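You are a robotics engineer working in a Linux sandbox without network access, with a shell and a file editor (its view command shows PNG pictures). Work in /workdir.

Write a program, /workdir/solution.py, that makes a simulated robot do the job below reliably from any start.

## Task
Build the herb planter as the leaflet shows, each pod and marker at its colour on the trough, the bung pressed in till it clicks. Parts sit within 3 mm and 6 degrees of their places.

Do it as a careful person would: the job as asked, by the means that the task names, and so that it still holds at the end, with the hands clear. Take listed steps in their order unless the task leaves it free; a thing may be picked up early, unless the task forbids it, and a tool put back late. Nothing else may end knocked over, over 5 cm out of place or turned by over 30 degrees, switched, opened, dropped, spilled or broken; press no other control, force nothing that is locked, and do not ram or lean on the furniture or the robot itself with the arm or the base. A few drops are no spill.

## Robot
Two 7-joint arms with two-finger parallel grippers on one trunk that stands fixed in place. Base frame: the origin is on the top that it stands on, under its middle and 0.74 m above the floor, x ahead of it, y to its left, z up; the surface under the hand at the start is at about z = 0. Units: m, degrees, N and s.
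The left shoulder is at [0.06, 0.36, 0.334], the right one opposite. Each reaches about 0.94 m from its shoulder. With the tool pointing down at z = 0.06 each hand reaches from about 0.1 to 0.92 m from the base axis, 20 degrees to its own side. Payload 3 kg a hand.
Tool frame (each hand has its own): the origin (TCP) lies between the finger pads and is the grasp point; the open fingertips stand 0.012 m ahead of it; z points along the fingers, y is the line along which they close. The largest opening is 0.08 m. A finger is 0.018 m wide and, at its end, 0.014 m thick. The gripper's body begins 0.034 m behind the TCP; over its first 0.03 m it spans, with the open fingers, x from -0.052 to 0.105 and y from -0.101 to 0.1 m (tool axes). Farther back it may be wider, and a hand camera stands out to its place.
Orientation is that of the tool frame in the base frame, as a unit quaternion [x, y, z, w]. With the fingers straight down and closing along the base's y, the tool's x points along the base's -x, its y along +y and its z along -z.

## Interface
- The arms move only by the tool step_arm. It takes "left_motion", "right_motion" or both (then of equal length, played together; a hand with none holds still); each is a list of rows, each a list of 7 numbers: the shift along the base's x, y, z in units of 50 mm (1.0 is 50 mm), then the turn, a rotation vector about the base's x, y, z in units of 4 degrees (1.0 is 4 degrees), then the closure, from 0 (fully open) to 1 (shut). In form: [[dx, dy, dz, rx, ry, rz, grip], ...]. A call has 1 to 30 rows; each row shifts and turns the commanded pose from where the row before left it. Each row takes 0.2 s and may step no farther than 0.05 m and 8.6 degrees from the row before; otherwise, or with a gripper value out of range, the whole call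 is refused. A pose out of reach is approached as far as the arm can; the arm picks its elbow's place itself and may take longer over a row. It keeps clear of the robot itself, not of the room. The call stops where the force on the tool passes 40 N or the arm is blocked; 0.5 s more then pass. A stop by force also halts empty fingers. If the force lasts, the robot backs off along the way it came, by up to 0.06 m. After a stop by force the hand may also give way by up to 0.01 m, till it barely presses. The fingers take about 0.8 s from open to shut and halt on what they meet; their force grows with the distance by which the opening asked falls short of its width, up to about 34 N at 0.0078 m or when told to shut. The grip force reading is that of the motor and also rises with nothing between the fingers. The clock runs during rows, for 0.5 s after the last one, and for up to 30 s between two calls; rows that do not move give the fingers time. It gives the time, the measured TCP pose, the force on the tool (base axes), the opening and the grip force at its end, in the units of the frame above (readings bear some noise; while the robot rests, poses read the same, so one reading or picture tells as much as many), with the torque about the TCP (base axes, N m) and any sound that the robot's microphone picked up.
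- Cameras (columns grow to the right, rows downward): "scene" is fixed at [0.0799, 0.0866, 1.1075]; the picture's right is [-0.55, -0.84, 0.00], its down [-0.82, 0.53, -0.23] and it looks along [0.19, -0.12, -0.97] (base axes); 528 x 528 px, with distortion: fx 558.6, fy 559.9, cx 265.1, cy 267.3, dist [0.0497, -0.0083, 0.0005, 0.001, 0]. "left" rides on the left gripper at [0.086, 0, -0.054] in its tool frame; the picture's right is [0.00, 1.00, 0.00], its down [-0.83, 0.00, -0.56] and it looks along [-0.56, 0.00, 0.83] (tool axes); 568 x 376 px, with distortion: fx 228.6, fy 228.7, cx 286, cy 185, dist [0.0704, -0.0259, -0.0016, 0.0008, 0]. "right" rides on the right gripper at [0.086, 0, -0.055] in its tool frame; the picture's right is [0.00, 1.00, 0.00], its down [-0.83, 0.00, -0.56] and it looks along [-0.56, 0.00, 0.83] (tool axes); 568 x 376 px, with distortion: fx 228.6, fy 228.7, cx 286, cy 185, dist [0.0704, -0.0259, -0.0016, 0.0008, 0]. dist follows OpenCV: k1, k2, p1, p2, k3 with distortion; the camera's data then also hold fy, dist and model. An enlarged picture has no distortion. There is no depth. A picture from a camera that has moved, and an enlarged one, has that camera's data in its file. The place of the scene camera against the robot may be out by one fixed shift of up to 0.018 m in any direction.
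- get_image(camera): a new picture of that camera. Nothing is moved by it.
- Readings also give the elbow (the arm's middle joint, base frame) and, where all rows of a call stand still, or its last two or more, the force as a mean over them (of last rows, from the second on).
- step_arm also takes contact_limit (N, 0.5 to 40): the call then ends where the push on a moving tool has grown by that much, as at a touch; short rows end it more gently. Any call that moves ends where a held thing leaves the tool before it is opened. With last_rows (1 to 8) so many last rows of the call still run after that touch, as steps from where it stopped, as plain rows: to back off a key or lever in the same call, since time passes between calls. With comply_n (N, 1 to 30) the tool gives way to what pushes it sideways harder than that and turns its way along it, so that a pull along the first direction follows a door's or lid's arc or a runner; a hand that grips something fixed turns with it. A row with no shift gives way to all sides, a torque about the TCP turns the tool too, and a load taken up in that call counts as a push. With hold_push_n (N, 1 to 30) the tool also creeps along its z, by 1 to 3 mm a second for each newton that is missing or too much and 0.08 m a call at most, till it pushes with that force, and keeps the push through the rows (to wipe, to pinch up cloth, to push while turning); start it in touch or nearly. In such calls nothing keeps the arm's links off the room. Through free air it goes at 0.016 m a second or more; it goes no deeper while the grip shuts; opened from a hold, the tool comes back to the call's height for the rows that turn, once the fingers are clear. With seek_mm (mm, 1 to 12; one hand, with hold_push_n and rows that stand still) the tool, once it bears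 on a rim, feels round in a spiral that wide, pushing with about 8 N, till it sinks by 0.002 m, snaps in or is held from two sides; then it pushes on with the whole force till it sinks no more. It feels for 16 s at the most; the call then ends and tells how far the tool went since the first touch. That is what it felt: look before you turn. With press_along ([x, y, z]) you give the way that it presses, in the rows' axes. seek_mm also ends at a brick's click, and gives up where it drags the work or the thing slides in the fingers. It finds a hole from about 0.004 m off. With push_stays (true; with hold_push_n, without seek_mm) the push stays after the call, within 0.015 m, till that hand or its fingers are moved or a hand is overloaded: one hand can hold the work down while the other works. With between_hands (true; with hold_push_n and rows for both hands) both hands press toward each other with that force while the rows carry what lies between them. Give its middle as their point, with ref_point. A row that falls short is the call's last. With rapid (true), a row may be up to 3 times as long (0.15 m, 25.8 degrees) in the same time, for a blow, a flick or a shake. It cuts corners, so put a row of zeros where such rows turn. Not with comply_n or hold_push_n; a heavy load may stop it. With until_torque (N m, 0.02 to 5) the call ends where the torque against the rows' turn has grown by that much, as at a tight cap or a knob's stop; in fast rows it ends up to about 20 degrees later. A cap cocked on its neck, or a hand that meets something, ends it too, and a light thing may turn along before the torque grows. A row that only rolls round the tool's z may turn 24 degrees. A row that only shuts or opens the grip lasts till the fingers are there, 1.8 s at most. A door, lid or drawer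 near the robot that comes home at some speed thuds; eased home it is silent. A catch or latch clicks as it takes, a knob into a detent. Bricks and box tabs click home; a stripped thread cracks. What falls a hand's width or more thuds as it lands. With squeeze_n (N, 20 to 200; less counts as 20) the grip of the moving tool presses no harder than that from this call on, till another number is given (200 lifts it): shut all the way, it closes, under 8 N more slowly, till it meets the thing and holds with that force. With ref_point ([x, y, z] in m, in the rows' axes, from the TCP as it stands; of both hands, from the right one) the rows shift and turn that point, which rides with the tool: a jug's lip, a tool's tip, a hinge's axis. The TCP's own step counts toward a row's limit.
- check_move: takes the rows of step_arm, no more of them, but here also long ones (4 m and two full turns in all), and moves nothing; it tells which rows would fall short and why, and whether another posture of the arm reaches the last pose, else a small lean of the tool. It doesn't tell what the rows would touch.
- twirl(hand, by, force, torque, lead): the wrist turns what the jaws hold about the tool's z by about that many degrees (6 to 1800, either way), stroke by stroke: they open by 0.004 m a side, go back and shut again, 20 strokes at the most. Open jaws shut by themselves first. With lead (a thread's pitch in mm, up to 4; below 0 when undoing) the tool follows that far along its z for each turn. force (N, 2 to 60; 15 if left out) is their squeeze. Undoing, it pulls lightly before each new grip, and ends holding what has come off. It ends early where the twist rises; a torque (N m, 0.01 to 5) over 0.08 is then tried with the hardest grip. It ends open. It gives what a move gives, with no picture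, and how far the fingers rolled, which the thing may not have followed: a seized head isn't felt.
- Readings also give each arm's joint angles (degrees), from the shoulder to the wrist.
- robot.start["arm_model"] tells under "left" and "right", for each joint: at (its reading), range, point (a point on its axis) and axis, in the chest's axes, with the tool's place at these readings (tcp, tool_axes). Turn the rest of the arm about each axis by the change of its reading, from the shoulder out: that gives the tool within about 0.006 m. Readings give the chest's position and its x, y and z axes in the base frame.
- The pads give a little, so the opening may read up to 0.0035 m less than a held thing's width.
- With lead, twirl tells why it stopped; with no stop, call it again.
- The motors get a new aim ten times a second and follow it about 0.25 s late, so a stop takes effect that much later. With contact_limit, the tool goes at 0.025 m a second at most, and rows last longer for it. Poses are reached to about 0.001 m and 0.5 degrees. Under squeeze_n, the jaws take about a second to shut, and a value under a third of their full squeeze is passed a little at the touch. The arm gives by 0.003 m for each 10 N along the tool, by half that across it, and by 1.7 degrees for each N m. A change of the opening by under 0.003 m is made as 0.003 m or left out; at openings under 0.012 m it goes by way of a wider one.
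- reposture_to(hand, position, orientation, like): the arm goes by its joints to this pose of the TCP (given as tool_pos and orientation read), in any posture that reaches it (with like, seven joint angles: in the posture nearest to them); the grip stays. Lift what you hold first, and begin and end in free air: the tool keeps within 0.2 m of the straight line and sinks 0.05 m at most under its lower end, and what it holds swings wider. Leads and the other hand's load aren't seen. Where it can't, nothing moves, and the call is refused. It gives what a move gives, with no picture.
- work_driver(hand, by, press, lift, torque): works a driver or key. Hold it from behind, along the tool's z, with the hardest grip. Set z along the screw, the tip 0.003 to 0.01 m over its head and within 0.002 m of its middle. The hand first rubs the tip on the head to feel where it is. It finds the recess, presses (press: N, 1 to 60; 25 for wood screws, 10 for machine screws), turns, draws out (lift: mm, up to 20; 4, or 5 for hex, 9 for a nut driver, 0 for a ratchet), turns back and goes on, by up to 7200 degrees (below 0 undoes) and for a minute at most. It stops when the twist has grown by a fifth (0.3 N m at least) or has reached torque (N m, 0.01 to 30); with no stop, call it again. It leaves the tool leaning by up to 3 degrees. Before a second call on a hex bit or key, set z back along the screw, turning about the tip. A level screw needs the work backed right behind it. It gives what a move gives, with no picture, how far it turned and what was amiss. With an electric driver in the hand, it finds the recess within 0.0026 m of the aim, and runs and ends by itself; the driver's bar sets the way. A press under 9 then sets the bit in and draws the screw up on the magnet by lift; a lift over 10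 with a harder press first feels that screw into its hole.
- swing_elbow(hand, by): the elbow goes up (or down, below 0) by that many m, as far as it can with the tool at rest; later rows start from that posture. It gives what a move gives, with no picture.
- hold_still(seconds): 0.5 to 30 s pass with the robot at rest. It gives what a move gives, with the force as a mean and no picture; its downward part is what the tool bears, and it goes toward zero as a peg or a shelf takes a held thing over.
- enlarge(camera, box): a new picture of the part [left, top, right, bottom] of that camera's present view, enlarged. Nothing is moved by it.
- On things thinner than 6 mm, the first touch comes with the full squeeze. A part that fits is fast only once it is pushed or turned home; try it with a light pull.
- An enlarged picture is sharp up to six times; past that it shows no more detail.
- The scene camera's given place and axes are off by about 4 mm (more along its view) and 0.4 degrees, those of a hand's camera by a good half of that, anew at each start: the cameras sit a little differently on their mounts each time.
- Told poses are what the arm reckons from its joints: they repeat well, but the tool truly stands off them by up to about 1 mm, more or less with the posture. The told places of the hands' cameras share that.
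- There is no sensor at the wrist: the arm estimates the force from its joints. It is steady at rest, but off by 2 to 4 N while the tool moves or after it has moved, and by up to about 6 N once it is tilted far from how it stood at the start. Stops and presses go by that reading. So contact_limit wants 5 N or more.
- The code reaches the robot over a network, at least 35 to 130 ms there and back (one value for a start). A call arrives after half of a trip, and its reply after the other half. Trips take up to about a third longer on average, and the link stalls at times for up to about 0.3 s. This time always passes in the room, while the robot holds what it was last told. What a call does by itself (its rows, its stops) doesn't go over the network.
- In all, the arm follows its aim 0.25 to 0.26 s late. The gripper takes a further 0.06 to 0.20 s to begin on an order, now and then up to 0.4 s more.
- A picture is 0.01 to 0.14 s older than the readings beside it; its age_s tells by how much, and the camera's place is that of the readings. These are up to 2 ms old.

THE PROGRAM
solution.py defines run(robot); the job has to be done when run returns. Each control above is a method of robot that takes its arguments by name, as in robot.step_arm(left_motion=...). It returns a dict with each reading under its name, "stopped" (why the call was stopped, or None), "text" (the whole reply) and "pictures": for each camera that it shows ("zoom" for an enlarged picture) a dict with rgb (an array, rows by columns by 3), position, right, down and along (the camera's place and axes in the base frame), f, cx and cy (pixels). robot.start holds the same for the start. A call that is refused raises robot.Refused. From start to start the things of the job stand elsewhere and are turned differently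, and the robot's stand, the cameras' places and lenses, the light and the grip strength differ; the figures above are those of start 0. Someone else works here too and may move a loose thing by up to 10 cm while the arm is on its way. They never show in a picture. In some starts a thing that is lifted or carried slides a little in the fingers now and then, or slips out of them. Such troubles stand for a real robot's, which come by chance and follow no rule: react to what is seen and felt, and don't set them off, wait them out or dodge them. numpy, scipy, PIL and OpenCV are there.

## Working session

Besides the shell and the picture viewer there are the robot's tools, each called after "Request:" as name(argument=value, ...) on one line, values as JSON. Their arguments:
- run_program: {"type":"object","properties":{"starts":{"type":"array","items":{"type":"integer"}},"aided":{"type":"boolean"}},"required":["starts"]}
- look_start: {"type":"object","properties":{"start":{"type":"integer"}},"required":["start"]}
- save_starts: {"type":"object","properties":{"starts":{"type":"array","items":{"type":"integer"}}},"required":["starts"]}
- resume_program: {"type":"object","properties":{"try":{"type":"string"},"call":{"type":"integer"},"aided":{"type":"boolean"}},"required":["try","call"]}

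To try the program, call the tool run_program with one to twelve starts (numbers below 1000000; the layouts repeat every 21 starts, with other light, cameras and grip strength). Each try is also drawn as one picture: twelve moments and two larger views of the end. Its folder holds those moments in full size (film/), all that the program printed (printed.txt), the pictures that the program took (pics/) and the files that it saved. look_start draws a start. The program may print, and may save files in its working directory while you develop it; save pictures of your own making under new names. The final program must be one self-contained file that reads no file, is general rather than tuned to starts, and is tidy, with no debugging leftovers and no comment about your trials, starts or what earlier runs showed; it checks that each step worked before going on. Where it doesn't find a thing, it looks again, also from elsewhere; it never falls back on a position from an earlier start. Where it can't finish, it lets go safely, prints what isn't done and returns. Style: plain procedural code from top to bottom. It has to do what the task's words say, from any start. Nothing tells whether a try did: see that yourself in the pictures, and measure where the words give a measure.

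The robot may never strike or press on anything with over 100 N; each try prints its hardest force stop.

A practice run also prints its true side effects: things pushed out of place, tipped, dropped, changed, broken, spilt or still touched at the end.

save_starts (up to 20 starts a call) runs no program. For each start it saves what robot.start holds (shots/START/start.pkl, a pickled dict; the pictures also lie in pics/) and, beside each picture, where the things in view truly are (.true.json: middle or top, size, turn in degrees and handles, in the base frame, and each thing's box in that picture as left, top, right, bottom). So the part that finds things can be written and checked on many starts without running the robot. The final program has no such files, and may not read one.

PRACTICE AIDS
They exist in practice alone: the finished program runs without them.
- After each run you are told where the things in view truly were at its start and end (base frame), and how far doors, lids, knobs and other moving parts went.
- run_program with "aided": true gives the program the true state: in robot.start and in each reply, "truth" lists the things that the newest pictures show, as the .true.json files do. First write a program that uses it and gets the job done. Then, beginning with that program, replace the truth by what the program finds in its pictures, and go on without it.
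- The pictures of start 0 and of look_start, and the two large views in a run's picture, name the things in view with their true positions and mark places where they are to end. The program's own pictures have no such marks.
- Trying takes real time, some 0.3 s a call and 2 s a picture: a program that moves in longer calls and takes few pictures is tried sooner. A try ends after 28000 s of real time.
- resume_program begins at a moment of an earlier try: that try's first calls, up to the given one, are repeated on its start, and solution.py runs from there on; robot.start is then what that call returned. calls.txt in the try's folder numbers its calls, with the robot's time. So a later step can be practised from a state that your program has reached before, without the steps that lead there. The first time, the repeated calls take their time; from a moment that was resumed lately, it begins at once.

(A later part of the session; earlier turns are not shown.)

View /workdir/dev/v.png

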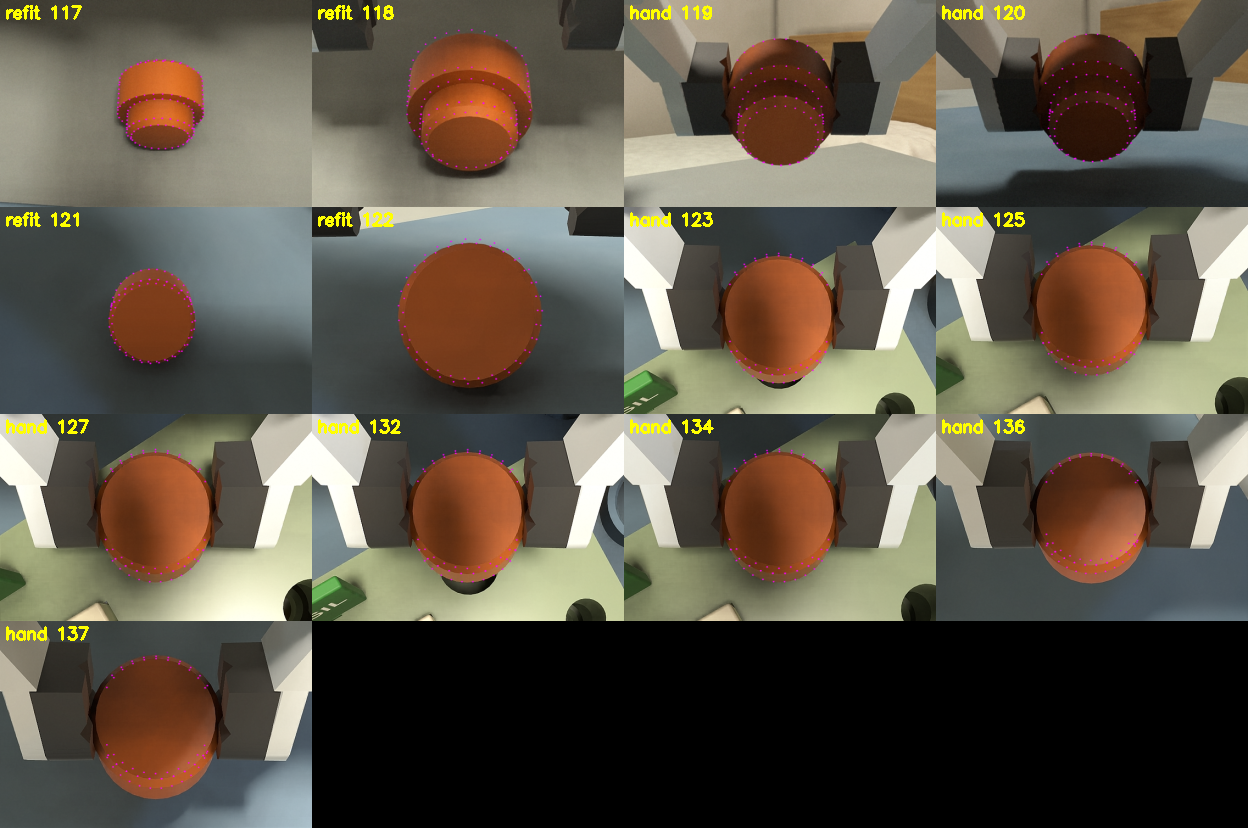

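```bash
cd /workdir && ls && wc -l src/*.py && cat /tmp/leaf?.txt | sort -n
```

```text
dev
pics
runs
shots
solution.py
src
start0
     7 src/00_head.py
   154 src/10_math.py
   134 src/20_parts.py
   113 src/25_scene.py
    81 src/30_kin.py
   155 src/32_clear.py
   184 src/40_move.py
    88 src/50_cam.py
    75 src/55_colour.py
   229 src/60_fit.py
   278 src/65_find.py
   295 src/70_plan.py
   123 src/75_survey.py
   369 src/80_handle.py
   132 src/90_run.py
  2417 total
0 105 190 -1.5
0 126 193 -3.0
0 189 190 -3.0
0 21 190 -1.5
0 315 190 -1.5
0 42 190 -1.5
1 106 178 -1.5
1 127 175 -1.5
1 190 178 -1.5
1 22 178 -1.5
1 316 181 -1.5
1 43 178 -1.5
2 107 184 -0.0
2 128 184 0.0
2 191 184 -0.0
2 2 184 0.0
2 23 184 0.0
2 317 184 0.0
2 44 184 -0.0
3 108 190 -1.5
3 129 190 -1.5
3 150 190 -1.5
3 192 190 -1.5
3 24 190 -1.5
3 318 190 -1.5
3 45 190 -1.5
3 66 190 -1.5
4 109 184 -4.5
4 130 184 -4.5
4 151 184 -4.5
4 172 184 -4.5
4 25 184 -4.5
4 319 184 -4.5
4 46 187 -4.5
4 67 181 -3.0
4 88 184 -4.5
5 110 199 -3.0
5 131 199 -3.0
5 173 193 -1.5
5 26 196 -4.5
5 320 199 -3.0
5 47 199 -3.0
6 111 205 -3.0
6 132 205 -4.5
6 153 202 -3.0
6 174 205 -3.0
6 27 202 -3.0
6 300 202 -3.0
6 321 205 -4.5
6 48 202 -4.5
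7 112 184 -1.5
7 133 187 -1.5
7 175 184 -1.5
7 28 187 -1.5
7 301 187 -1.5
7 49 184 -1.5
7 7 181 -0.0
8 113 187 -3.0
8 134 187 -3.0
8 155 190 -3.0
8 176 190 -3.0
8 29 187 -3.0
8 302 187 -3.0
8 50 190 -3.0
8 71 187 -3.0
9 114 178 -0.0
9 135 181 -1.5
9 156 178 -1.5
9 177 178 -1.5
9 30 178 -1.5
9 303 181 -1.5
9 51 178 -1.5
9 72 178 -0.0
10 10 202 0.0
10 115 202 -1.5
10 136 202 0.0
10 178 193 0.0
10 304 196 0.0
10 31 199 0.0
11 116 184 0.0
11 137 190 0.0
11 158 193 -1.5
11 179 190 -0.0
11 305 190 -0.0
11 32 187 -1.5
12 117 193 0.0
12 138 187 0.0
12 159 190 1.5
12 180 190 1.5
12 306 190 1.5
12 33 190 1.5
12 54 193 1.5
13 118 187 1.5
13 13 184 1.5
13 139 187 1.5
13 181 187 0.0
13 307 187 1.5
13 34 184 1.5
14 119 181 -1.5
14 140 184 -1.5
14 161 181 -1.5
14 182 181 -1.5
14 308 184 -1.5
14 35 181 -1.5
14 56 181 -1.5
15 120 211 3.0
15 141 211 3.0
15 15 214 4.5
15 183 205 4.5
15 309 205 4.5
15 36 214 4.5
16 100 193 4.5
16 121 193 4.5
16 142 193 4.5
16 16 193 4.5
16 184 187 3.0
16 310 187 3.0
16 37 193 4.5
16 58 193 4.5
17 101 190 3.0
17 122 193 3.0
17 143 190 1.5
17 164 190 1.5
17 185 187 1.5
17 311 190 1.5
17 38 187 1.5
17 59 193 3.0
17 80 190 1.5
18 102 187 -1.5
18 123 187 0.0
18 144 184 0.0
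18 165 190 -1.5
18 18 187 -1.5
18 186 187 -1.5
18 312 187 -1.5
18 39 187 -1.5
18 60 187 -1.5
19 103 181 -1.5
19 124 184 -1.5
19 145 181 -1.5
19 187 184 -1.5
19 19 184 -1.5
19 313 184 -1.5
19 40 181 0.0
20 104 172 1.5
20 125 172 1.5
20 146 172 1.5
20 188 172 1.5
20 20 166 1.5
20 314 172 1.5
20 41 169 3.0
20 62 169 3.0
```

```bash
cd /workdir && cat src/70_plan.py
```

```text
# ---------------------------------------------------------------- choosing how to hold a part

# For each kind: the point between the pads, the width there, how far ahead of the TCP it lies, and a cost.
GRIPS = {
    'plate': [((x, 0, 8), 23.2, 6, 0) for x in (-33, 33)],
    'basket': [((0, 0, 51), 52, 9.5, 0), ((0, 0, 35), 41, 4, 4), ((0, 0, 12), 36.5, 4, 12)],
    'pod': [((0, 0, 57), 34.6, 8.5, 0), ((0, 0, 48), 34.6, 4, 3), ((0, 0, 14), 30, 4, 12)],
    'dome': [((0, 0, 48), 16, 7, 0), ((0, 0, 22), 59, 4, 5)],
    'marker': [((0, 0, 36), 34, 3, 0), ((0, 0, 25), 34, 3, 8)],
    'bung': [((0, 0, 15), 27.5, 6, 0), ((0, 0, 4), 21.2, 8, 10)],
    'tube': [((0, 0, z), 19.6, 3, cost) for z, cost in ((74, 0), (42, 12), (12, 14))],
    'float': [((0, 0, 93), 12.5, 5, 0), ((0, 0, 50), 5, 5, 14), ((0, 0, 11), 13, 5, 12)],
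    'post': [((0, 0, z), 14, 4, cost) for z, cost in ((145, 0), (100, 1), (55, 12), (15, 14))],
    'bar': [((x, 0, 6.5), 32, 6, 0) for x in (-120, 120)],
}
ENDWISE_GRIPS = {'marker': [((0, 0, 23), 45.6, 11, 20)]}
SPARE_OPENING = 10.0
STEEPEST = 61.0
EASY, HARD = 12, 36
HEIGHTS = np.array([0, 6, 14, 25, 40, 55, 70, 85, 100, 120, 145, 175, 210.0])


def turns_of(kind):
    """The turns about its axis after which a part is the same as before."""
    return frame(axes=rot(2, np.arange(0, 360, 15) if is_round(kind) else [0]))


def own_gap(kind, tools, opening):
    """The room between the hand, at some poses in a part's frame, and that part. Fingers go into the plate's holes."""
    balls = PALM_BALLS if kind == 'plate' else np.vstack([PALM_BALLS, finger_balls(opening)])
    return ball_gap(solids_of(kind), tools, balls, 3)


@lru_cache(None)
def holds_of(kind):
    """The ways to hold a part: the tool's pose in the part's frame, the width and a cost."""
    holds = []
    tilts = {'plate': [0], 'bar': [0, -10, 10, -20, 20]}.get(kind, np.arange(-180, 180, 7.5))
    spins = [0] if is_round(kind) else [0, 180] if kind == 'bar' else [90, 270]
    grips = [(grip, rot(2, spin)) for grip in GRIPS[family(kind)] for spin in spins]
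    grips += [(grip, rot(0, roll)) for grip in ENDWISE_GRIPS.get(family(kind), []) for roll in (-90, 90)]
    for (point, width, depth, cost), across in grips:
        for tilt in tilts:
            for side, ahead in [(side, ahead) for side in (0, -5, 5) for ahead in {depth, (depth + 11) / 2, 11}]:
                axes = across @ rot(1, tilt) @ DOWN
                tool = frame(point - axes @ [side, 0, ahead], axes)
                blind = kind == 'bar' and point[0] * axes[0, 0] < 0
                if not blind and own_gap(kind, tool, width + 7) > 2:
                    holds.append({'tool': tool, 'width': width, 'leeway': max(0, 6 - ahead),
                                  'cost': cost + abs(side) / 2.5 + (ahead - depth) / 2})
    return holds


def tight_holds(part, grip):
    """For a round part that stands too near to something for the usual holds: the roomiest of many random ones."""
    kind, solids, chance = part['kind'], solids_around(part), np.random.default_rng(3)
    point, width, depth, _ = grip
    low, high = np.array([-360, -14, -180, -6, depth]), np.array([360, 14, 180, 6, 12])
    trials = chance.uniform(low, high, (40000, 5))
    for scatter in (1, 0.6, 0.4, 0.2):
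        spin, roll, tilt, side, ahead = trials.T[..., None]
        axes = (rot(2, spin) @ rot(0, roll) @ rot(1, tilt) @ DOWN)[:, 0]
        holds = frame(point - side * axes[:, :, 0] - ahead * axes[:, :, 2], axes)
        usable = lean_cost(part['pose'] @ holds) < np.inf
        trials, holds, tools = trials[usable], holds[usable], part['pose'] @ holds[usable]
        room = np.min([ball_gap(solids, tools, PALM_BALLS, 10) - 2.4, ball_gap(BODY, tools, HULL_BALLS) - 26,
                       3 * ball_gap(solids, tools, finger_balls(width + SPARE_OPENING), 4) - 2,
                       3 * own_gap(kind, holds, width + 8) - 2], 0)
        costs = np.abs(trials[:, 1]) / 5 + np.maximum(0, 6 - room)
        best = np.argsort(costs)[:300]
        changes = scatter * chance.normal(0, [6, 3, 5, 2, 1], (15, len(best), 5))
        trials = np.clip(trials[best] + changes, low, high).reshape(-1, 5)
    return [{'tool': holds[k], 'width': width, 'leeway': 0, 'cost': costs[k]} for k in best if room[k] > 0]


def lean_cost(tools):
    """Low for a hand that points down and closes level; infinite where it leans too far."""
    lean, slope = angle(tools[..., :3, 2], -UP), np.abs(90 - angle(tools[..., :3, 1], UP))
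    return np.where((lean < STEEPEST) & (slope < 27), lean / 10 + (lean / 35) ** 2 + slope / 4, np.inf)


def approaches(part, poses, hold, opening, costs, watch):
    """The free ways of the hand down to a part in one of these poses, with the points to watch in view. Each is a
    cost, the part's pose, and the tool's poses at the part and above it."""
    kind, solids = part['kind'], solids_around(part)
    balls = np.vstack([PALM_BALLS, finger_balls(opening)])
    wanted = np.where(balls[:, 2] < -33, 12, np.where(balls[:, 2] > 5, 1.5, 4.5))
    loaded = np.vstack([balls, load_balls(kind, inverse(hold['tool']))])
    costs = costs + lean_cost(poses @ hold['tool'])
    poses, costs = poses[costs < np.inf], costs[costs < np.inf]
    if not len(poses):
        return []
    tools, found = poses @ hold['tool'], []
    free = (ball_gap(solids, tools, balls, 3) > 0.4) & (ball_gap(BODY, tools, finger_balls(opening)) > 20)
    for pose, cost in zip(poses[free], costs[free]):
        tool = pose @ hold['tool']
        path = np.array([shifted(tool, height * unit(UP - tool[2, 1] * tool[:3, 1])) for height in HEIGHTS])
        gaps = distance(solids, carry(path, loaded[:, :3]), 45) - loaded[:, 3]
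        above = (gaps.min(1) > 17) & ((carry(path, loaded[:, :3])[..., 2] - loaded[:, 3]).min(1) > 94)
        above &= own_gap(kind, inverse(pose) @ path, opening) >= 3
        above &= HEIGHTS >= 40
        top = above.argmax()
        gaps = gaps[:top + 1, :len(balls)].min(0)
        if not above.any() or (gaps < wanted / 5).any() or own_gap(kind, inverse(pose) @ path, opening).min() < 0.2:
            continue
        eyes = (path[[3, top]] @ MOUNT['left'])[:, :3, 3]
        unseen = np.mean([hidden(solids, eye, carry(pose, watch)) for eye in eyes])
        cramped = np.maximum(0, 1 - gaps / wanted).max()
        found.append((cost + 10 * cramped ** 2 + 16 * unseen ** 2, pose, tool, path[top]))
    return found


def stance(hand, part, ways, near):
    """Of some ways down to a part, the one that an arm takes best from a posture; None if it can take none."""
    ways = [(cost + np.sum(miss_cost(hand, np.array([tool, top]))), pose, tool, top) for cost, pose, tool, top in ways]
    options = [(way, postures(hand, way[3], np.arange(-197.0, 108, 6))) for way in ways]
    options = [(way, joints) for way, found in options for joints in found[joint_room(found) > 6]]
    if not options:
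        return None
    joints = np.array([joints for _, joints in options])
    costs = [way[0] for way, _ in options] + posture_cost(hand, joints) + np.abs(joints - near).max(1) / 70
    order = np.argsort(costs)[:150]
    solids, best = solids_around(part), None
    for k in order[arm_gap(hand, joints[order], solids, REST) > 13][:16]:
        if best and costs[k] >= best['cost']:
            break
        _, pose, tool, top = options[k][0]
        track = follow(hand, joints[k], [shifted(top, (tool - top)[:3, 3] * share) for share in (1 / 3, 2 / 3, 1)])
        if track is not None and arm_gap(hand, track, solids, REST).min() > 10:
            cost = costs[k] + max(0, posture_cost(hand, track[-1]) - posture_cost(hand, joints[k]))
            cost += max(0, 35 - self_gap(hand, track, REST).min()) / 5
            if best is None or cost < best['cost']:
                best = {'cost': cost, 'pose': pose, 'tool': tool, 'top': top, 'joints': joints[k]}
    return best


def ways_to_take(part, hold):
    poses, watch = part['pose'] @ turns_of(part['kind']), surface_of(part['kind'])[::37]
    return approaches(part, poses, hold, hold['width'] + SPARE_OPENING, np.zeros(len(poses)), watch)


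def ways_to_put(part, hold, goal):
    """Where the fingers would be in the way at its seat, a part may be let go short of it."""
    opening, ways = hold['width'] + SPARE_OPENING, []
    shorts = [short for short in (0, 2.5, 6, 12) if short < depth_of(part['kind']) / 3] if goal['step'] else [0]
    for short in shorts:
        poses = shifted(goal['poses'], short * UP)
        found = approaches(part, poses, hold, opening, goal['costs'] + 1.5 * short, goal['watch'])
        ways += found
        if len(found) > len(goal['poses']) // 3:
            break
    return ways


def cheapest(plans):
    return min(filter(None, plans), key=lambda plan: plan['cost'], default=None)


def plan_move(part, goal, holds=None):
    """The best hand, hold and stance for taking a part so that it can be put at its goal; None if there is none."""
    starts = part['pose'] @ turns_of(part['kind'])
    holds = holds_of(part['kind']) if holds is None else holds
    bounds = [hold['cost'] + lean_cost(starts @ hold['tool']).min()
              + np.min(goal['costs'] + lean_cost(goal['poses'] @ hold['tool']), initial=np.inf) for hold in holds]
    plans = []
    for k in np.argsort(bounds):
        if bounds[k] == np.inf or len(plans) > 5 or (plans and bounds[k] + 7 > min(plan['cost'] for plan in plans)):
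            break
        takes = ways_to_take(part, holds[k])
        puts = takes and ways_to_put(part, holds[k], goal)
        for hand in HANDS if puts else []:
            taking = stance(hand, part, takes, joints_of(hand))
            putting = taking and stance(hand, part, puts, taking['joints'])
            if putting:
                cost = holds[k]['cost'] + taking['cost'] + putting['cost']
                plans.append(dict(taking, part=part, hand=hand, hold=holds[k], goal=goal, cost=cost))
    return cheapest(plans)


def seat_goal(part, step):
    """A part's seat on the trough as a goal. Flat parts keep the way they face, where they can, unless the seat is
    only a spare one."""
    kind, around = part['kind'], np.radians(np.arange(0, 360, 30))
    watch = np.stack([14 * np.cos(around), 14 * np.sin(around), np.full(12, depth_of(kind) + 2)], 1)
    any_way = is_round(kind) or step['spare']
    poses = seat_pose(step) @ frame(axes=rot(2, np.arange(0, 360, 15 if any_way else 180)))
    costs = 6.0 * (poses[:, :3, 0] @ part['pose'][:3, 0] < -0.5) * (not any_way) + EASY * step['spare']
    return {'step': step, 'poses': poses, 'costs': costs, 'watch': watch}


def room_at(part, points):
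    """How far some points are from all but the ground and a part."""
    return distance(BODY + now['fixtures'][1:] + things_around(part), points, 110)


def free_spots(part, count):
    """Places on the mat or the table, well away from other things, where a part can be set down."""
    spots = [(u, v, MAT_TOP) for u in range(-360, 341, 20) for v in range(-100, 121, 20)]
    spots = carry(now['mat'], spots + [(u, v, 0) for u in range(-200, 321, 20) for v in (-185, -205)])
    room = room_at(part, spots + 15 * UP)
    merit = room - np.linalg.norm(spots - part['pose'][:3, 3], axis=1) / 12 - np.maximum(0, 260 - spots[:, 0]) / 5
    merit[room < min(span_of(part['kind']) / 2 + 15, 100)] = -np.inf
    chosen = []
    while len(chosen) < count and merit.max() > -np.inf:
        chosen.append(spots[merit.argmax()])
        merit[np.linalg.norm(spots - chosen[-1], axis=1) < 70] = -np.inf
    return chosen


@lru_cache(None)
def handy_holds(kind, tilt):
    """A few holds by which a part that rests alone at a tilt can be taken and turned toward upright."""
    slant = tilt - min(tilt / 2, 45)
    holds = sorted(holds_of(kind), key=lambda hold: abs(angle(hold['tool'][:3, 2], -UP) - slant) / 3 + hold['cost'])
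    alone = {'kind': kind, 'pose': resting(kind, tilt, 0, [500, 1000, 0])}
    return list(islice((hold for hold in holds if ways_to_take(alone, hold)), 4))


def handiness(part, tilt, yaw, spot):
    """The cost of taking a part again after it has been left on a spot."""
    before, part['pose'] = part['pose'], resting(part['kind'], tilt, yaw, spot)
    ways = [way for hold in handy_holds(part['kind'], tilt) for way in ways_to_take(part, hold)]
    stances = [stance(hand, part, ways, FOLDED) for hand in HANDS]
    part['pose'] = before
    return min([chosen['cost'] for chosen in stances if chosen] + [60]) + tilt / 8


def spot_goal(part, tilt):
    """Free spots as a goal, with a part resting there at a tilt or, if it is squat, so near it that it settles."""
    kind, poses, costs = part['kind'], [], []
    offs = [0] if span_of(kind) > 70 else [0, -10, 10, 24] if tilt else [0, 10]
    options = []
    for spot in free_spots(part, 4):
        yaws = [yaw for yaw in range(0, 360, 30)
                if room_at(part, carry(resting(kind, tilt, yaw, spot), surface_of(kind, 11.0))).min() > 10]
        alike = is_round(kind) and tilt % 180 == 0 and handiness(part, tilt, 0, spot)
        options += [(alike or handiness(part, tilt, yaw, spot), yaw, spot) for yaw in yaws]
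    for cost, yaw, spot in sorted(options, key=lambda option: option[0])[:24]:
        for off in [off for off in offs if nearest_rest(kind, tilt + off) == tilt]:
            for spin in (90, 270) if is_round(kind) and tilt + off else (0,):
                poses.append(resting(kind, tilt + off, yaw, spot) @ frame(axes=rot(2, spin)))
                costs.append(cost + abs(off) / 4)
    return {'step': None, 'poses': np.reshape(poses, (-1, 4, 4)), 'costs': np.array(costs),
            'watch': middle_of(kind)[None]}


def resting_goals(part, tilt):
    """Where a part can be left for a while at a tilt. A marker stands only in a hole, such as those of the posts, and
    the bar may go back on its stands."""
    kind, stands = part['kind'], now['mat'] @ frame(HOLDER_PLACES['bar'][0], rot(2, np.array([0, 180])))
    if family(kind) == 'marker' and not tilt:
        return [seat_goal(part, {'kind': kind, 'place': place, 'spare': True}) for place in POST_PLACES]
    goals = [spot_goal(part, tilt)]
    if kind == 'bar' and not tilt and np.linalg.norm((part['pose'] - stands[0])[:3, 3]) > 30:
        goals.insert(0, {'step': None, 'poses': stands, 'costs': np.zeros(2), 'watch': middle_of(kind)[None]})
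    return goals


def plan_to_spot(part):
    """A move after which a part lies better: nearer to upright, or in a roomier place. The more often it has been
    shifted, the less another move is worth that leaves its tilt as it is."""
    kind, tilt_now = part['kind'], tilt_of(part['pose'])
    goals = [(tilt, goal) for tilt in RESTS[family(kind)] if tilt < tilt_now + 12 for goal in resting_goals(part, tilt)]
    plans = [(tilt, plan_move(part, goal)) for tilt, goal in goals]
    for grip in GRIPS[family(kind)] if is_round(kind) else []:
        if not any(plan for _, plan in plans):
            plans = [(tilt, plan_move(part, goal, tight_holds(part, grip))) for tilt, goal in goals[-1:]]
    plans = [(tilt, dict(plan, cost=plan['cost'] + 15 * part['shifts'] * (tilt > tilt_now - 12)))
             for tilt, plan in plans if plan]
    return min(plans, key=lambda entry: entry[1]['cost'] + entry[0] / 4)[1] if plans else None


def plan_to_clear(part, step):
    """A move that takes away the loose neighbour which keeps the hands from a part."""
    loose = [other for other in now['parts']
             if other is not part and other['pose'] is not None and other['seat'] is None]
    for other in sorted(loose, key=lambda other: np.linalg.norm((other['pose'] - part['pose'])[:2, 3]))[:4]:
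        pose, other['pose'] = other['pose'], None
        helps = plan_move(part, seat_goal(part, step)) or plan_to_spot(part)
        other['pose'] = pose
        plan = helps and plan_to_spot(other)
        if plan:
            return plan
    return None


def plan_step(step, parts):
    """The next move for a step: of one of these parts to its seat, or, where that is hard, one that prepares for it."""
    parts, best = sorted(parts, key=lambda part: -part['pose'][0, 3]), None
    for part in parts:
        if best is None or best['cost'] > EASY:
            best = cheapest([best, plan_move(part, seat_goal(part, step))])
    if best is None or best['cost'] > HARD:
        best = cheapest([best] + [plan_to_spot(part) for part in parts])
    return best or cheapest(plan_to_clear(part, step) for part in parts)
```

```bash
cd /workdir && cat src/32_clear.py src/65_find.py
```

```text
# ---------------------------------------------------------------- keeping clear

MARGIN = 14

# Balls (x, y, z, radius) that fill the right arm's links, in the frames of link_frames. The left arm mirrors it.
LINK_BALLS = [
    [(0, 0, -170, 83), (0, 0, -130, 62), (0, -35, -65, 62), (0, -65, 0, 64), (0, 0, 0, 64), (0, 65, 0, 64)],
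    [(0, 35, 65, 62), (0, 0, 125, 62), (0, 0, 185, 62), (20, 0, 240, 62), (55, 35, 285, 58), (82, 55, 316, 60)],
    [(0, -55, 0, 60), (-40, -35, 40, 58), (-82, 0, 100, 60), (-82, 0, 160, 60)],
    [(0, 45, -180, 48), (0, 80, -130, 35), (0, 88, -80, 38), (0, 82, 0, 52), (0, 30, 0, 54)],
    [(0, 0, 0, 52), (-10, -22, 0, 44), (-44, 0, 0, 48), (-88, 0, -35, 48), (-88, 0, 10, 48), (-88, 0, 55, 46)],
    [(0, 0, -135, 46), (0, -70, -125, 28), (0, 60, -112, 14), (0, 88, -105, 16)],
]
BALL_LINK = np.concatenate([[link] * len(balls) for link, balls in enumerate(LINK_BALLS)])
BALL_RADII = np.concatenate(LINK_BALLS)[:, 3]
PALM_BALLS = np.array(
    [(x, y, -42, 8) for x in (-12, 0, 12) for y in np.linspace(-92, 92, 19)]
    + [(0, y, z, 21) for z in (-60, -82) for y in np.linspace(-81, 81, 11)]
    + [(x, y, -50, 6) for x in (-47, -36) for y in (-11, 0, 11)]
    + [(-41, y, z, 14) for y in (-5, 5) for z in (-62, -76)]
    + [(92, -8, -66, 20), (92, 8, -66, 20), (35, 0, -90, 9), (50, 0, -84, 9), (65, 0, -78, 9)], float)
FINGER_BALLS = np.array(
    [(x, y, 9, 3) for x in (-4, 0, 4) for y in (3, 7, 11.5)]
    + [(x, y, z, 3) for x in (-6.5, 0, 6.5) for y in (3, 11.5) for z in (6, 0, -5)]
    + [(x, y, z, 4) for x in (-7, 0, 7) for y, z in ((15, -12), (21, -20), (22, -28))]
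    + [(x, y, z, 4) for x in (-7, 7) for y, z in ((12, -13), (17, -24))], float)
HULL_BALLS = np.array([(0, y, z, 25) for z in (-57, -84) for y in np.linspace(-78, 78, 5)]
                      + [(92, 0, -66, 26), (-41, 0, -62, 18)]
                      + [(0, y, z, 11) for y in (-22, 22) for z in (2, -22)], float)


def finger_balls(opening):
    one = FINGER_BALLS + [0, opening / 2, 0, 0]
    return np.vstack([one, one * [1, -1, 1, 1]])


def ball_gap(solids, poses, balls, cap=40):
    """For each pose, the room between the balls that ride on it and the solids."""
    gaps = distance(solids, carry(poses, balls[:, :3]), cap + balls[:, 3].max()) - balls[:, 3]
    return np.minimum(gaps.min(-1), cap)


def arm_balls(hand, joints):
    frames, mirror = link_frames(hand, joints), [1, SIGNS[hand][0], 1]
    centres = [carry(at, np.array(balls, float)[:, :3] * mirror) for at, balls in zip(frames, LINK_BALLS)]
    return np.concatenate(centres, -2), frames[-1]


def pair_gap(centres, radii, others, other_radii):
    apart = np.linalg.norm(centres[..., :, None, :] - others[..., None, :, :], axis=-1)
    return (apart - radii[:, None] - other_radii).min((-1, -2))


def self_gap(hand, joints, other_joints, load=None):
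    """For each posture, the room between the arm and the rest of the robot, less what the robot insists on."""
    centres, tools = arm_balls(hand, joints)
    others, other_tool = arm_balls(OTHER[hand], other_joints)
    others = np.vstack([others, carry(other_tool, HULL_BALLS[:, :3])])
    other_radii = np.concatenate([BALL_RADII, HULL_BALLS[:, 3] + 25])
    hull = HULL_BALLS if load is None else np.vstack([HULL_BALLS, load[::max(1, len(load) // 24)]])
    ends = np.concatenate([centres[:, BALL_LINK > 2], carry(tools, hull[:, :3])], 1)
    end_radii = np.concatenate([BALL_RADII[BALL_LINK > 2], hull[:, 3]])
    middle = (BALL_LINK == 1) | (BALL_LINK == 2)
    trunk = np.arange(len(BALL_LINK)) < 8
    return np.min([(distance(BODY, ends, 140) - end_radii).min(-1) - 4, pair_gap(ends, end_radii, others, other_radii),
                   pair_gap(centres[:, middle], BALL_RADII[middle], others, other_radii) - 15,
                   pair_gap(ends, end_radii, centres[:, trunk], BALL_RADII[trunk])], 0) - 12


def link_gap(hand, joints, solids):
    """For each posture, the room between the arm's moving links and some solids."""
    moving = BALL_LINK > 0
    return (distance(solids, arm_balls(hand, joints)[0][:, moving], 110) - BALL_RADII[moving]).min(-1)


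def arm_gap(hand, joints, solids, other_joints, load=None):
    """For each posture, the room between the arm's links and some solids or the rest of the robot."""
    return np.minimum(link_gap(hand, joints, solids), self_gap(hand, joints, other_joints, load))


def posture_cost(hand, joints):
    """Low for a natural posture: elbow up, wrist not flipped, joints away from their ends."""
    elbow = link_frames(hand, joints)[2][..., 2, 3]
    room = np.minimum(joints - JOINT_LOW, JOINT_HIGH - joints)
    return ((np.maximum(0, 20 - room) ** 2).sum(-1) / 40 + np.maximum(0, 640 - elbow) / 30
            + np.abs(joints[..., [0, 2, 4]]).sum(-1) / 60 + np.maximum(0, 22 - joints[..., 3] + 30) / 3)


def joint_line(start, end):
    count = int(np.abs(end - start).sum() / 2.5) + 2
    return start + np.linspace(0, 1, count)[:, None] * (end - start)


def least_room(hand, joints, solids, balls):
    """The least room that an arm, with the balls on its tool, has among some solids in any of these postures."""
    return min(ball_gap(solids, tool_at(hand, joints), balls).min(), link_gap(hand, joints, solids).min())


def with_margins(hand, ends, scene):
    """A scene with the room that a route has to keep: less than usual only from what is near at one of its ends."""
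    groups = {}
    for solid in scene['solids']:
        groups.setdefault(min(MARGIN, least_room(hand, ends, [solid], scene['balls']) - 3), []).append(solid)
    own_margin = min(MARGIN, self_gap(hand, ends, scene['other'], scene['load']).min() - 3)
    return {**scene, 'margins': sorted(groups.items(), reverse=True), 'own margin': own_margin}


def line_is_free(hand, start, end, scene):
    """Whether the arm, with its hand and load, keeps its margins on the way from one posture to another."""
    joints = joint_line(start, end)
    if any(least_room(hand, joints, solids, scene['balls']) < margin for margin, solids in scene['margins']):
        return False
    return self_gap(hand, joints[::2], scene['other'], scene['load']).min() >= scene['own margin']


def random_route(hand, start, end, scene):
    """A route that is found by growing random trees of postures from both of its ends, or None."""
    chance = np.random.default_rng(0)
    trees = [[[start]], [[end]]]
    for count in range(300):
        tree, far_tree = trees[count % 2], trees[1 - count % 2]
        aim = start + chance.random() * (end - start) + chance.normal(0, 15 + count / 6, 7)
        aim = np.clip(aim, JOINT_LOW + 8, JOINT_HIGH - 8)
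        branch = min(tree, key=lambda path: np.abs(path[-1] - aim).sum())
        if tool_at(hand, aim)[2, 3] > 700 or not line_is_free(hand, branch[-1], aim, scene):
            continue
        tree.append(branch + [aim])
        for path in sorted(far_tree, key=lambda path: np.abs(path[-1] - aim).sum())[:3]:
            if line_is_free(hand, aim, path[-1], scene):
                route = tree[-1] + path[::-1]
                return (route if count % 2 == 0 else route[::-1])[1:]
    return None


def joint_route(hand, start, end, scene):
    """Postures to pass through from start to end, or None."""
    ends = np.array([start, end])
    scene = with_margins(hand, ends, scene)
    if line_is_free(hand, start, end, scene):
        return [end]
    tools = tool_at(hand, ends)
    for height in tools[:, 2, 3].max() + np.array([30, 70, 120, 180]):
        tracks = [follow(hand, q, [shifted(tool, UP * (height - tool[2, 3]) * k / 4) for k in range(1, 5)])
                  for q, tool in zip(ends, tools)]
        stops = [track[-1] for track in tracks if track is not None]
        for middle in [[stop] for stop in stops] + [stops]:
            route = [start] + middle + [end]
            if all(line_is_free(hand, a, b, scene) for a, b in zip(route, route[1:])):
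                return route[1:]
    folded = [np.concatenate([q[:1], FOLDED[1:6], q[6:]]) for q in ends]
    for middle in ([(folded[0] + folded[1]) / 2], folded[:1], folded[1:], folded):
        route = [start] + middle + [end]
        if all(line_is_free(hand, a, b, scene) for a, b in zip(route, route[1:])):
            return route[1:]
    return random_route(hand, start, end, scene)
# ---------------------------------------------------------------- finding things

SURE, LIKELY = 0.4, 0.27
CELL = 3.0
AREA = np.array([[40.0, -720], [680, 500]])


def telling_colours(kind):
    """The colour that gives a part away, then its others that show well."""
    faint = ('mark',) if kind == 'bar' else ('mark', 'clear', 'glass', 'white')
    return list(dict.fromkeys(colour for colour, _ in PIECES[kind] if colour not in faint))


def colour_volume(views, colours, height):
    """For each cell of the space over the table, the share of the views that show one of these colours there."""
    size = tuple(int(n) for n in (AREA[1] - AREA[0]) / CELL)
    levels = np.arange(0, height + 2 * CELL, 2 * CELL)
    sums = np.zeros((len(levels), size[1], size[0], 2), np.float32)
    for view in views:
        like = np.max([colour_map(view, colour) for colour in colours], 0)
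        layers = np.dstack([like, np.ones_like(like)]).astype(np.float32)
        lens = np.array([[view['f'], 0, view['centre'][0]], [0, view['f'], view['centre'][1]], [0, 0, 1]])
        mapping = lens @ inverse(camera_of(view))[:3]
        x, y = np.meshgrid(np.arange(size[0], dtype=np.float32), np.arange(size[1], dtype=np.float32))
        for level, z in enumerate(levels):
            plane = mapping @ np.array([[CELL, 0, AREA[0, 0]], [0, CELL, AREA[0, 1]], [0, 0, z], [0, 0, 1]])
            ahead = np.float32(plane[2, 0]) * x + np.float32(plane[2, 1]) * y + np.float32(plane[2, 2]) > 60
            warped = cv2.warpPerspective(layers, plane, size, flags=cv2.INTER_LINEAR | cv2.WARP_INVERSE_MAP)
            sums[level] += warped * ahead[..., None]
    return sums[..., 0] / (sums[..., 1] + 0.3)


def volume_at(volume, points):
    cells = np.rint((points - [*AREA[0], 0]) / [CELL, CELL, 2 * CELL]).astype(int)
    x, y, z = (np.clip(cells[..., k], 0, volume.shape[2 - k] - 1) for k in range(3))
    return volume[z, y, x]


@lru_cache(None)
def probes_of(kind):
    """Points inside the telling piece of a part, inside the whole of it, and just outside it."""
    colours = telling_colours(kind)
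    low, high = corners_of(kind)[[0, -1]]
    cloud = np.random.default_rng(2).uniform(low - 8, high + 8, (30000, 3))
    depth = [distance([solid for colour, solid in PIECES[kind] if colour in some], cloud)
             for some in (colours[:1], colours)]
    openings = [(shape, at, size + [0, 0, 20]) for colour, (shape, at, size) in PIECES[kind] if colour == 'mark']
    if kind == 'plate':
        depth = [np.maximum(d, -distance(openings, cloud)) for d in depth]
    inner = [cloud[d < 0.3 * d.min()][:30] for d in depth]
    return inner[0], inner[1], cloud[(depth[1] > 4) & (depth[1] < 7)][:50]


def seeds_in(volume, height):
    """Places on the table over which a volume is strongest at a height, where no known thing accounts for that."""
    level = volume[min(int(round(height / (2 * CELL))), len(volume) - 1)]
    cells = np.argwhere(level > 0.2)
    if not len(cells):
        return np.zeros((0, 3))
    seeds = np.pad(cells[:, ::-1] * CELL + AREA[0], ((0, 0), (0, 1)))
    shares = level[tuple(cells.T)] * (distance(BODY + things_around(), seeds + height * UP, 5) > 0)
    return seeds[shares > max(0.2, 0.4 * shares.max())]


def varied(kind, found, anchor, count):
    """The best of some guesses, none twice and with a share for each tilt. One that cuts into a thing counts less."""
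    clouds = carry(np.array([pose for _, _, pose in found]), surface_of(kind, 11.0))
    free = distance(things_around() + leaflet_solids(), clouds, 5).min(1) > -5
    chosen = []
    for k in np.argsort(np.where(free, -1, -0.5) * [score for score, _, _ in found]):
        score, tilt, pose = found[k]
        alike = [np.linalg.norm(carry(at, anchor) - carry(pose, anchor)) for _, other, at in chosen if other == tilt]
        if score > 0.08 and min(alike, default=np.inf) > 25 and (len(chosen) < count or len(alike) < count / 2):
            chosen.append(found[k])
    return chosen


def guesses(views, kind, floors, count):
    """Resting poses of a kind of part that the colours in the views speak for, best first."""
    colours = telling_colours(kind)
    height = max(floors) + min(span_of(kind), 170 if is_round(kind) else 72)
    telling = colour_volume(views, colours[:1], height)
    whole = telling if len(colours) == 1 else colour_volume(views, colours, height)
    key, inner, outer = probes_of(kind)
    anchor = key[np.argmin(np.linalg.norm(key - key.mean(0), axis=1))]
    found = []
    for floor in floors:
        for tilt in RESTS[family(kind)]:
            upright = is_round(kind) and tilt in (0, 180)
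            yaws = [0] if upright else np.arange(0, 360, min(20, 800 / span_of(kind)))
            rest = resting(kind, tilt, 0, [0, 0, floor])
            seeds = seeds_in(telling, carry(rest, anchor)[2])
            seeds = seeds[::1 + len(seeds) // (6000 if upright else 1200)]
            for yaw in yaws if len(seeds) else []:
                pose = frame(axes=rot(2, yaw)) @ rest
                pose[:2, 3] -= carry(pose, anchor)[:2]
                around = carry(pose, outer)
                around = around[around[:, 2] > floor - 5]
                shares = [volume_at(volume, seeds[:, None] + points).mean(1) for volume, points in
                          ((telling, carry(pose, key)), (whole, carry(pose, inner)), (whole, around))]
                scores = (shares[0] + shares[1]) / 2 - 0.7 * shares[2]
                for _ in range(count):
                    best = scores.argmax()
                    found.append((scores[best], tilt, shifted(pose, seeds[best])))
                    scores[np.linalg.norm(seeds - seeds[best], axis=1) < 25] = -1
    return varied(kind, found, anchor, count) if found else []


def levelled(kind, pose):
    """The same pose of a part; a round one is spun so that its x axis lies level."""
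    if not is_round(kind):
        return pose
    across = np.cross(UP, pose[:3, 2]) + [1e-4, 0, 0]
    across = unit(across - (across @ pose[:3, 2]) * pose[:3, 2])
    return frame(pose[:3, 3], np.array([across, np.cross(pose[:3, 2], across), pose[:3, 2]]).T)


def spun_like(kind, pose, like):
    """The same pose of a part; a round one is spun so that it differs least from another pose."""
    return frame(pose[:3, 3], tip_onto(like[:3, 2], pose[:3, 2]) @ like[:3, :3]) if is_round(kind) else pose


def colour_share(views, part, pose):
    """How much of what some views should show of a part in this pose has its colours."""
    points, hiders, shares = carry(pose, np.vstack(probes_of(part['kind'])[:2])), solids_around(part), []
    for view in views:
        colours, shown = samples_at(view, points[None])
        shown[0] &= ~hidden(hiders + hand_solids(view['tool'], view['opening']), camera_of(view)[:3, 3], points)
        shares.extend(np.max([likeness(view, colour, colours) for colour in telling_colours(part['kind'])], 0)[shown])
    return np.mean(shares) if shares else 0


def rated(views, part, guess, spreads=([6, 6, 2, 5, 5, 8], [2, 2, 2, 5, 5, 4])):
    """Fits a part from a guess. Gives a score for the match, which falls if the pose is impossible, and the pose."""
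    score, pose, seen = fit(views, part['kind'], guess, spreads, solids_around(part), slack=0.5)
    gap = support_gap(part, pose)
    return score * seen / (seen + 25) / (1 + max(0, gap - 2) / 12 + max(0, -gap - 2) / 5), pose


def grounded(views, part, score, pose):
    """Prefers a pose in which a part rests on its floor, and square if it nearly is, as far as the pictures allow.
    One that lies is not let sink in, since the fingers must get under its middle."""
    tilt = 180 * round(tilt_of(pose) / 180)
    lying = abs(tilt_of(pose) - tilt) > 9
    if lying:
        rest, spread = shifted(pose, -UP * np.clip(support_gap(part, pose), -6, 6)), [3, 3, 0.3, 2, 2, 2]
    else:
        middle = middle_of(part['kind'])
        axes = tip_onto(pose[:3, 2], UP * np.cos(np.radians(tilt))) @ pose[:3, :3]
        rest = frame(carry(pose, middle) - axes @ middle, axes)
        lowest = carry(rest, corners_of(part['kind']))[:, 2].min()
        floor = min([0, MAT_TOP, lowest + 3], key=lambda height: abs(height - lowest))
        rest, spread = shifted(rest, UP * (floor - lowest) * (floor in (0, MAT_TOP))), [1.5, 1.5, 1.2, 0.2, 0.2, 2]
    rest_score, rest = rated(views, part, rest, [spread])
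    if rest_score > 0.88 * score:
        score, pose = max(score, rest_score), rest
    return score, shifted(pose, UP * lying * np.clip(-support_gap(part, pose), 0, 1.5))


def best_of(entries):
    return max(entries, key=lambda entry: entry[0])


def best_rest(views, part, pose, floors):
    """Tries all the ways in which a part can rest about where a pose has it; gives the best score and pose."""
    kind = part['kind']
    lowest = carry(pose, surface_of(kind))[:, 2].min()
    spot = [*carry(pose, middle_of(kind))[:2], max([height for height in floors if height < lowest + 5] or [0])]
    rests = [resting(kind, tilt, yaw, spot) for tilt in RESTS[family(kind)] + [22]
             for yaw in ([0] if is_round(kind) and tilt % 180 == 0 else range(0, 360, 45))]
    best = best_of([rated(views, part, rest) for rest in rests + [pose]])
    return best_of([best, rated(views, part, best[1])])


def credible(views, part, score, pose):
    """Whether a find matches well, or fairly well and has the right colours."""
    return score > SURE + 0.05 or (score > LIKELY and colour_share(views, part, pose) > 0.4)


def ruled_out(kind, pose):
    return any(kind == other and np.linalg.norm(carry(pose, middle_of(kind)) - middle) < 15
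               for other, middle in now['ruled out'])


def locate(views, parts, floors):
    """Looks in some views for lost parts of one kind, and notes the poses of those that it finds."""
    kind, parts = parts[0]['kind'], list(parts)
    count = 2 + 4 * len(parts) + len(now['ruled out'])
    tried = [rated(views, parts[0], guess) for _, _, guess in guesses(views, kind, floors, count)]
    homes = [now['mat'] @ frame(place) for place in HOLDER_PLACES.get(family(kind), [])]
    for home in homes + [seat_pose(part['bound for']) for part in parts if part['bound for']]:
        score, pose = rated(views, parts[0], home, [[1, 1, 0.5, 0.3, 0.3, 0.5]])
        tried.append((1.3 * score * (support_gap(parts[0], pose) > -2.5), pose))
    tried = [(score, pose) for score, pose in tried if not ruled_out(kind, pose)]
    for _ in range(len(parts) + 2):
        if not tried or not parts:
            break
        score, pose = best_of(tried)
        middle = carry(pose, middle_of(kind))
        if score < SURE or (kind == 'bung' and score < 0.7):
            score, pose = best_of([(score, pose), best_rest(views, parts[0], pose, floors)])
        score, pose = grounded(views, parts[0], score, pose)
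        body = placed(pose, solids_of(kind))
        tried = [(rating, at) for rating, at in tried if distance(body, carry(at, surface_of(kind)), 5).min() > -3
                 and np.linalg.norm(carry(at, middle_of(kind)) - middle) > 12]
        if credible(views, parts[0], score, pose) and not ruled_out(kind, pose):
            parts.pop(0)['pose'] = levelled(kind, pose)


def trough_in(views):
    """The best score and pose for the trough, from its colour and then its edges."""
    top = colour_volume(views, ['trough'], TOP)[int(TOP / (2 * CELL))]
    cells = CELL * np.stack(np.broadcast_arrays(*np.meshgrid(np.arange(-60, 61), np.arange(-60, 61)), 0), -1)
    matches, fits, spreads = [], [], [[14, 9, 1, 0.2, 0.2, 3], [4, 4, 1, 0.2, 0.2, 1]]
    for yaw in range(0, 180, 3):
        inside = (np.abs(cells @ rot(2, yaw)) <= corners_of('trough')[-1]).all(-1)
        _, match, _, cell = cv2.minMaxLoc(cv2.filter2D(top, -1, np.float32(inside), borderType=cv2.BORDER_CONSTANT))
        matches.append((match, frame([*(AREA[0] + CELL * np.array(cell)), 0], rot(2, yaw))))
    for half_turn in (0, 180):
        for slide in (0, -25, 25, -50, 50):
            pose = best_of(matches)[1] @ frame([slide, 0, 0], rot(2, half_turn))
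            riders = [solid for part in now['parts'] if part['seat']
                      for solid in placed(pose @ inverse(now['trough']) @ part['pose'], solids_of(part['kind']))]
            score, pose, seen = fit(views, 'trough', pose, spreads, riders, slack=1.5)
            fits.append((score * min(1, seen / 80), pose))
    return best_of(fits)


def find_trough(views):
    """The trough's pose, allowing for a light that is warmer or cooler than assumed; None if it is not in the views."""
    score, pose = best_of([trough_in([dict(view, tinge=warmth * WARMER) for view in views])
                           for warmth in (-1, 0, 1, 2)])
    return pose if score > SURE else None


def samples_at(view, points):
    """A view's colours at a grid of points, and which of the points it shows."""
    pixels = project(view, points)
    return cv2.remap(view['smooth'], np.float32(pixels), None, cv2.INTER_LINEAR), in_picture(view, pixels)


def find_leaflet(views):
    """A solid round the leaflet, which leans back behind the mat: in its plane the views agree on its print."""
    sheet = np.stack(np.broadcast_arrays(np.arange(-140.0, 240, 2), 0, np.arange(10.0, 160, 2)[:, None]), -1)
    best = (-np.inf, None)
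    for back in range(160, 230, 3):
        for yaw in np.arange(-7.5, 8, 1.5):
            pose = now['mat'] @ frame([0, back, 0], rot(2, yaw) @ rot(0, -30))
            prints = []
            for view in views:
                colours, shown = samples_at(view, carry(pose, sheet))
                if shown.mean() > 0.15:
                    light = np.log(colours.mean(2) + 8)
                    detail = cv2.GaussianBlur(light, (0, 0), 1.2) - cv2.GaussianBlur(light, (0, 0), 5)
                    prints.append(np.clip(detail, -0.1, 0.1) * cv2.erode(np.uint8(shown), np.ones((13, 13))))
            best = best_of([best, ((np.sum(prints, 0) ** 2).sum() - np.sum(np.square(prints)), pose)])
    return placed(best[1], [box([-245, -3, 0], [320, 60, 325])])[0]


def read_labels(views):
    """The colours of the three labels on the trough's front, from its left; None if they are not all seen. They often
    lie in shade, so they are told by how each differs from their mean."""
    patch = np.stack(np.broadcast_arrays(np.arange(-21.0, 22, 3), -52.5, np.array([[26.0], [29.0]])), -1)
    samples, solids = [[], [], []], solids_around()
    for view in views:
        eye = camera_of(view)[:3, 3]
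        if angle(eye - now['trough'][:3, 3], -now['trough'][:3, 1]) > 70:
            continue
        for k in range(3):
            points = carry(now['trough'], patch + [(k - 1) * PITCH, 0, 0])
            colours, shown = samples_at(view, points)
            samples[k].extend(colours[shown & ~hidden(solids, eye, points.reshape(-1, 3)).reshape(shown.shape)])
    if min(map(len, samples)) < 10:
        return None
    tints = np.array([tint_of(np.mean(some, 0))[:2] for some in samples])
    matches = (tints - tints.mean(0)) @ LABEL_TINTS.T
    order = matches.argmax(1)
    return [HERBS[k] for k in order] if len(set(order)) == 3 and matches.max(1).min() > 0.12 else None
```

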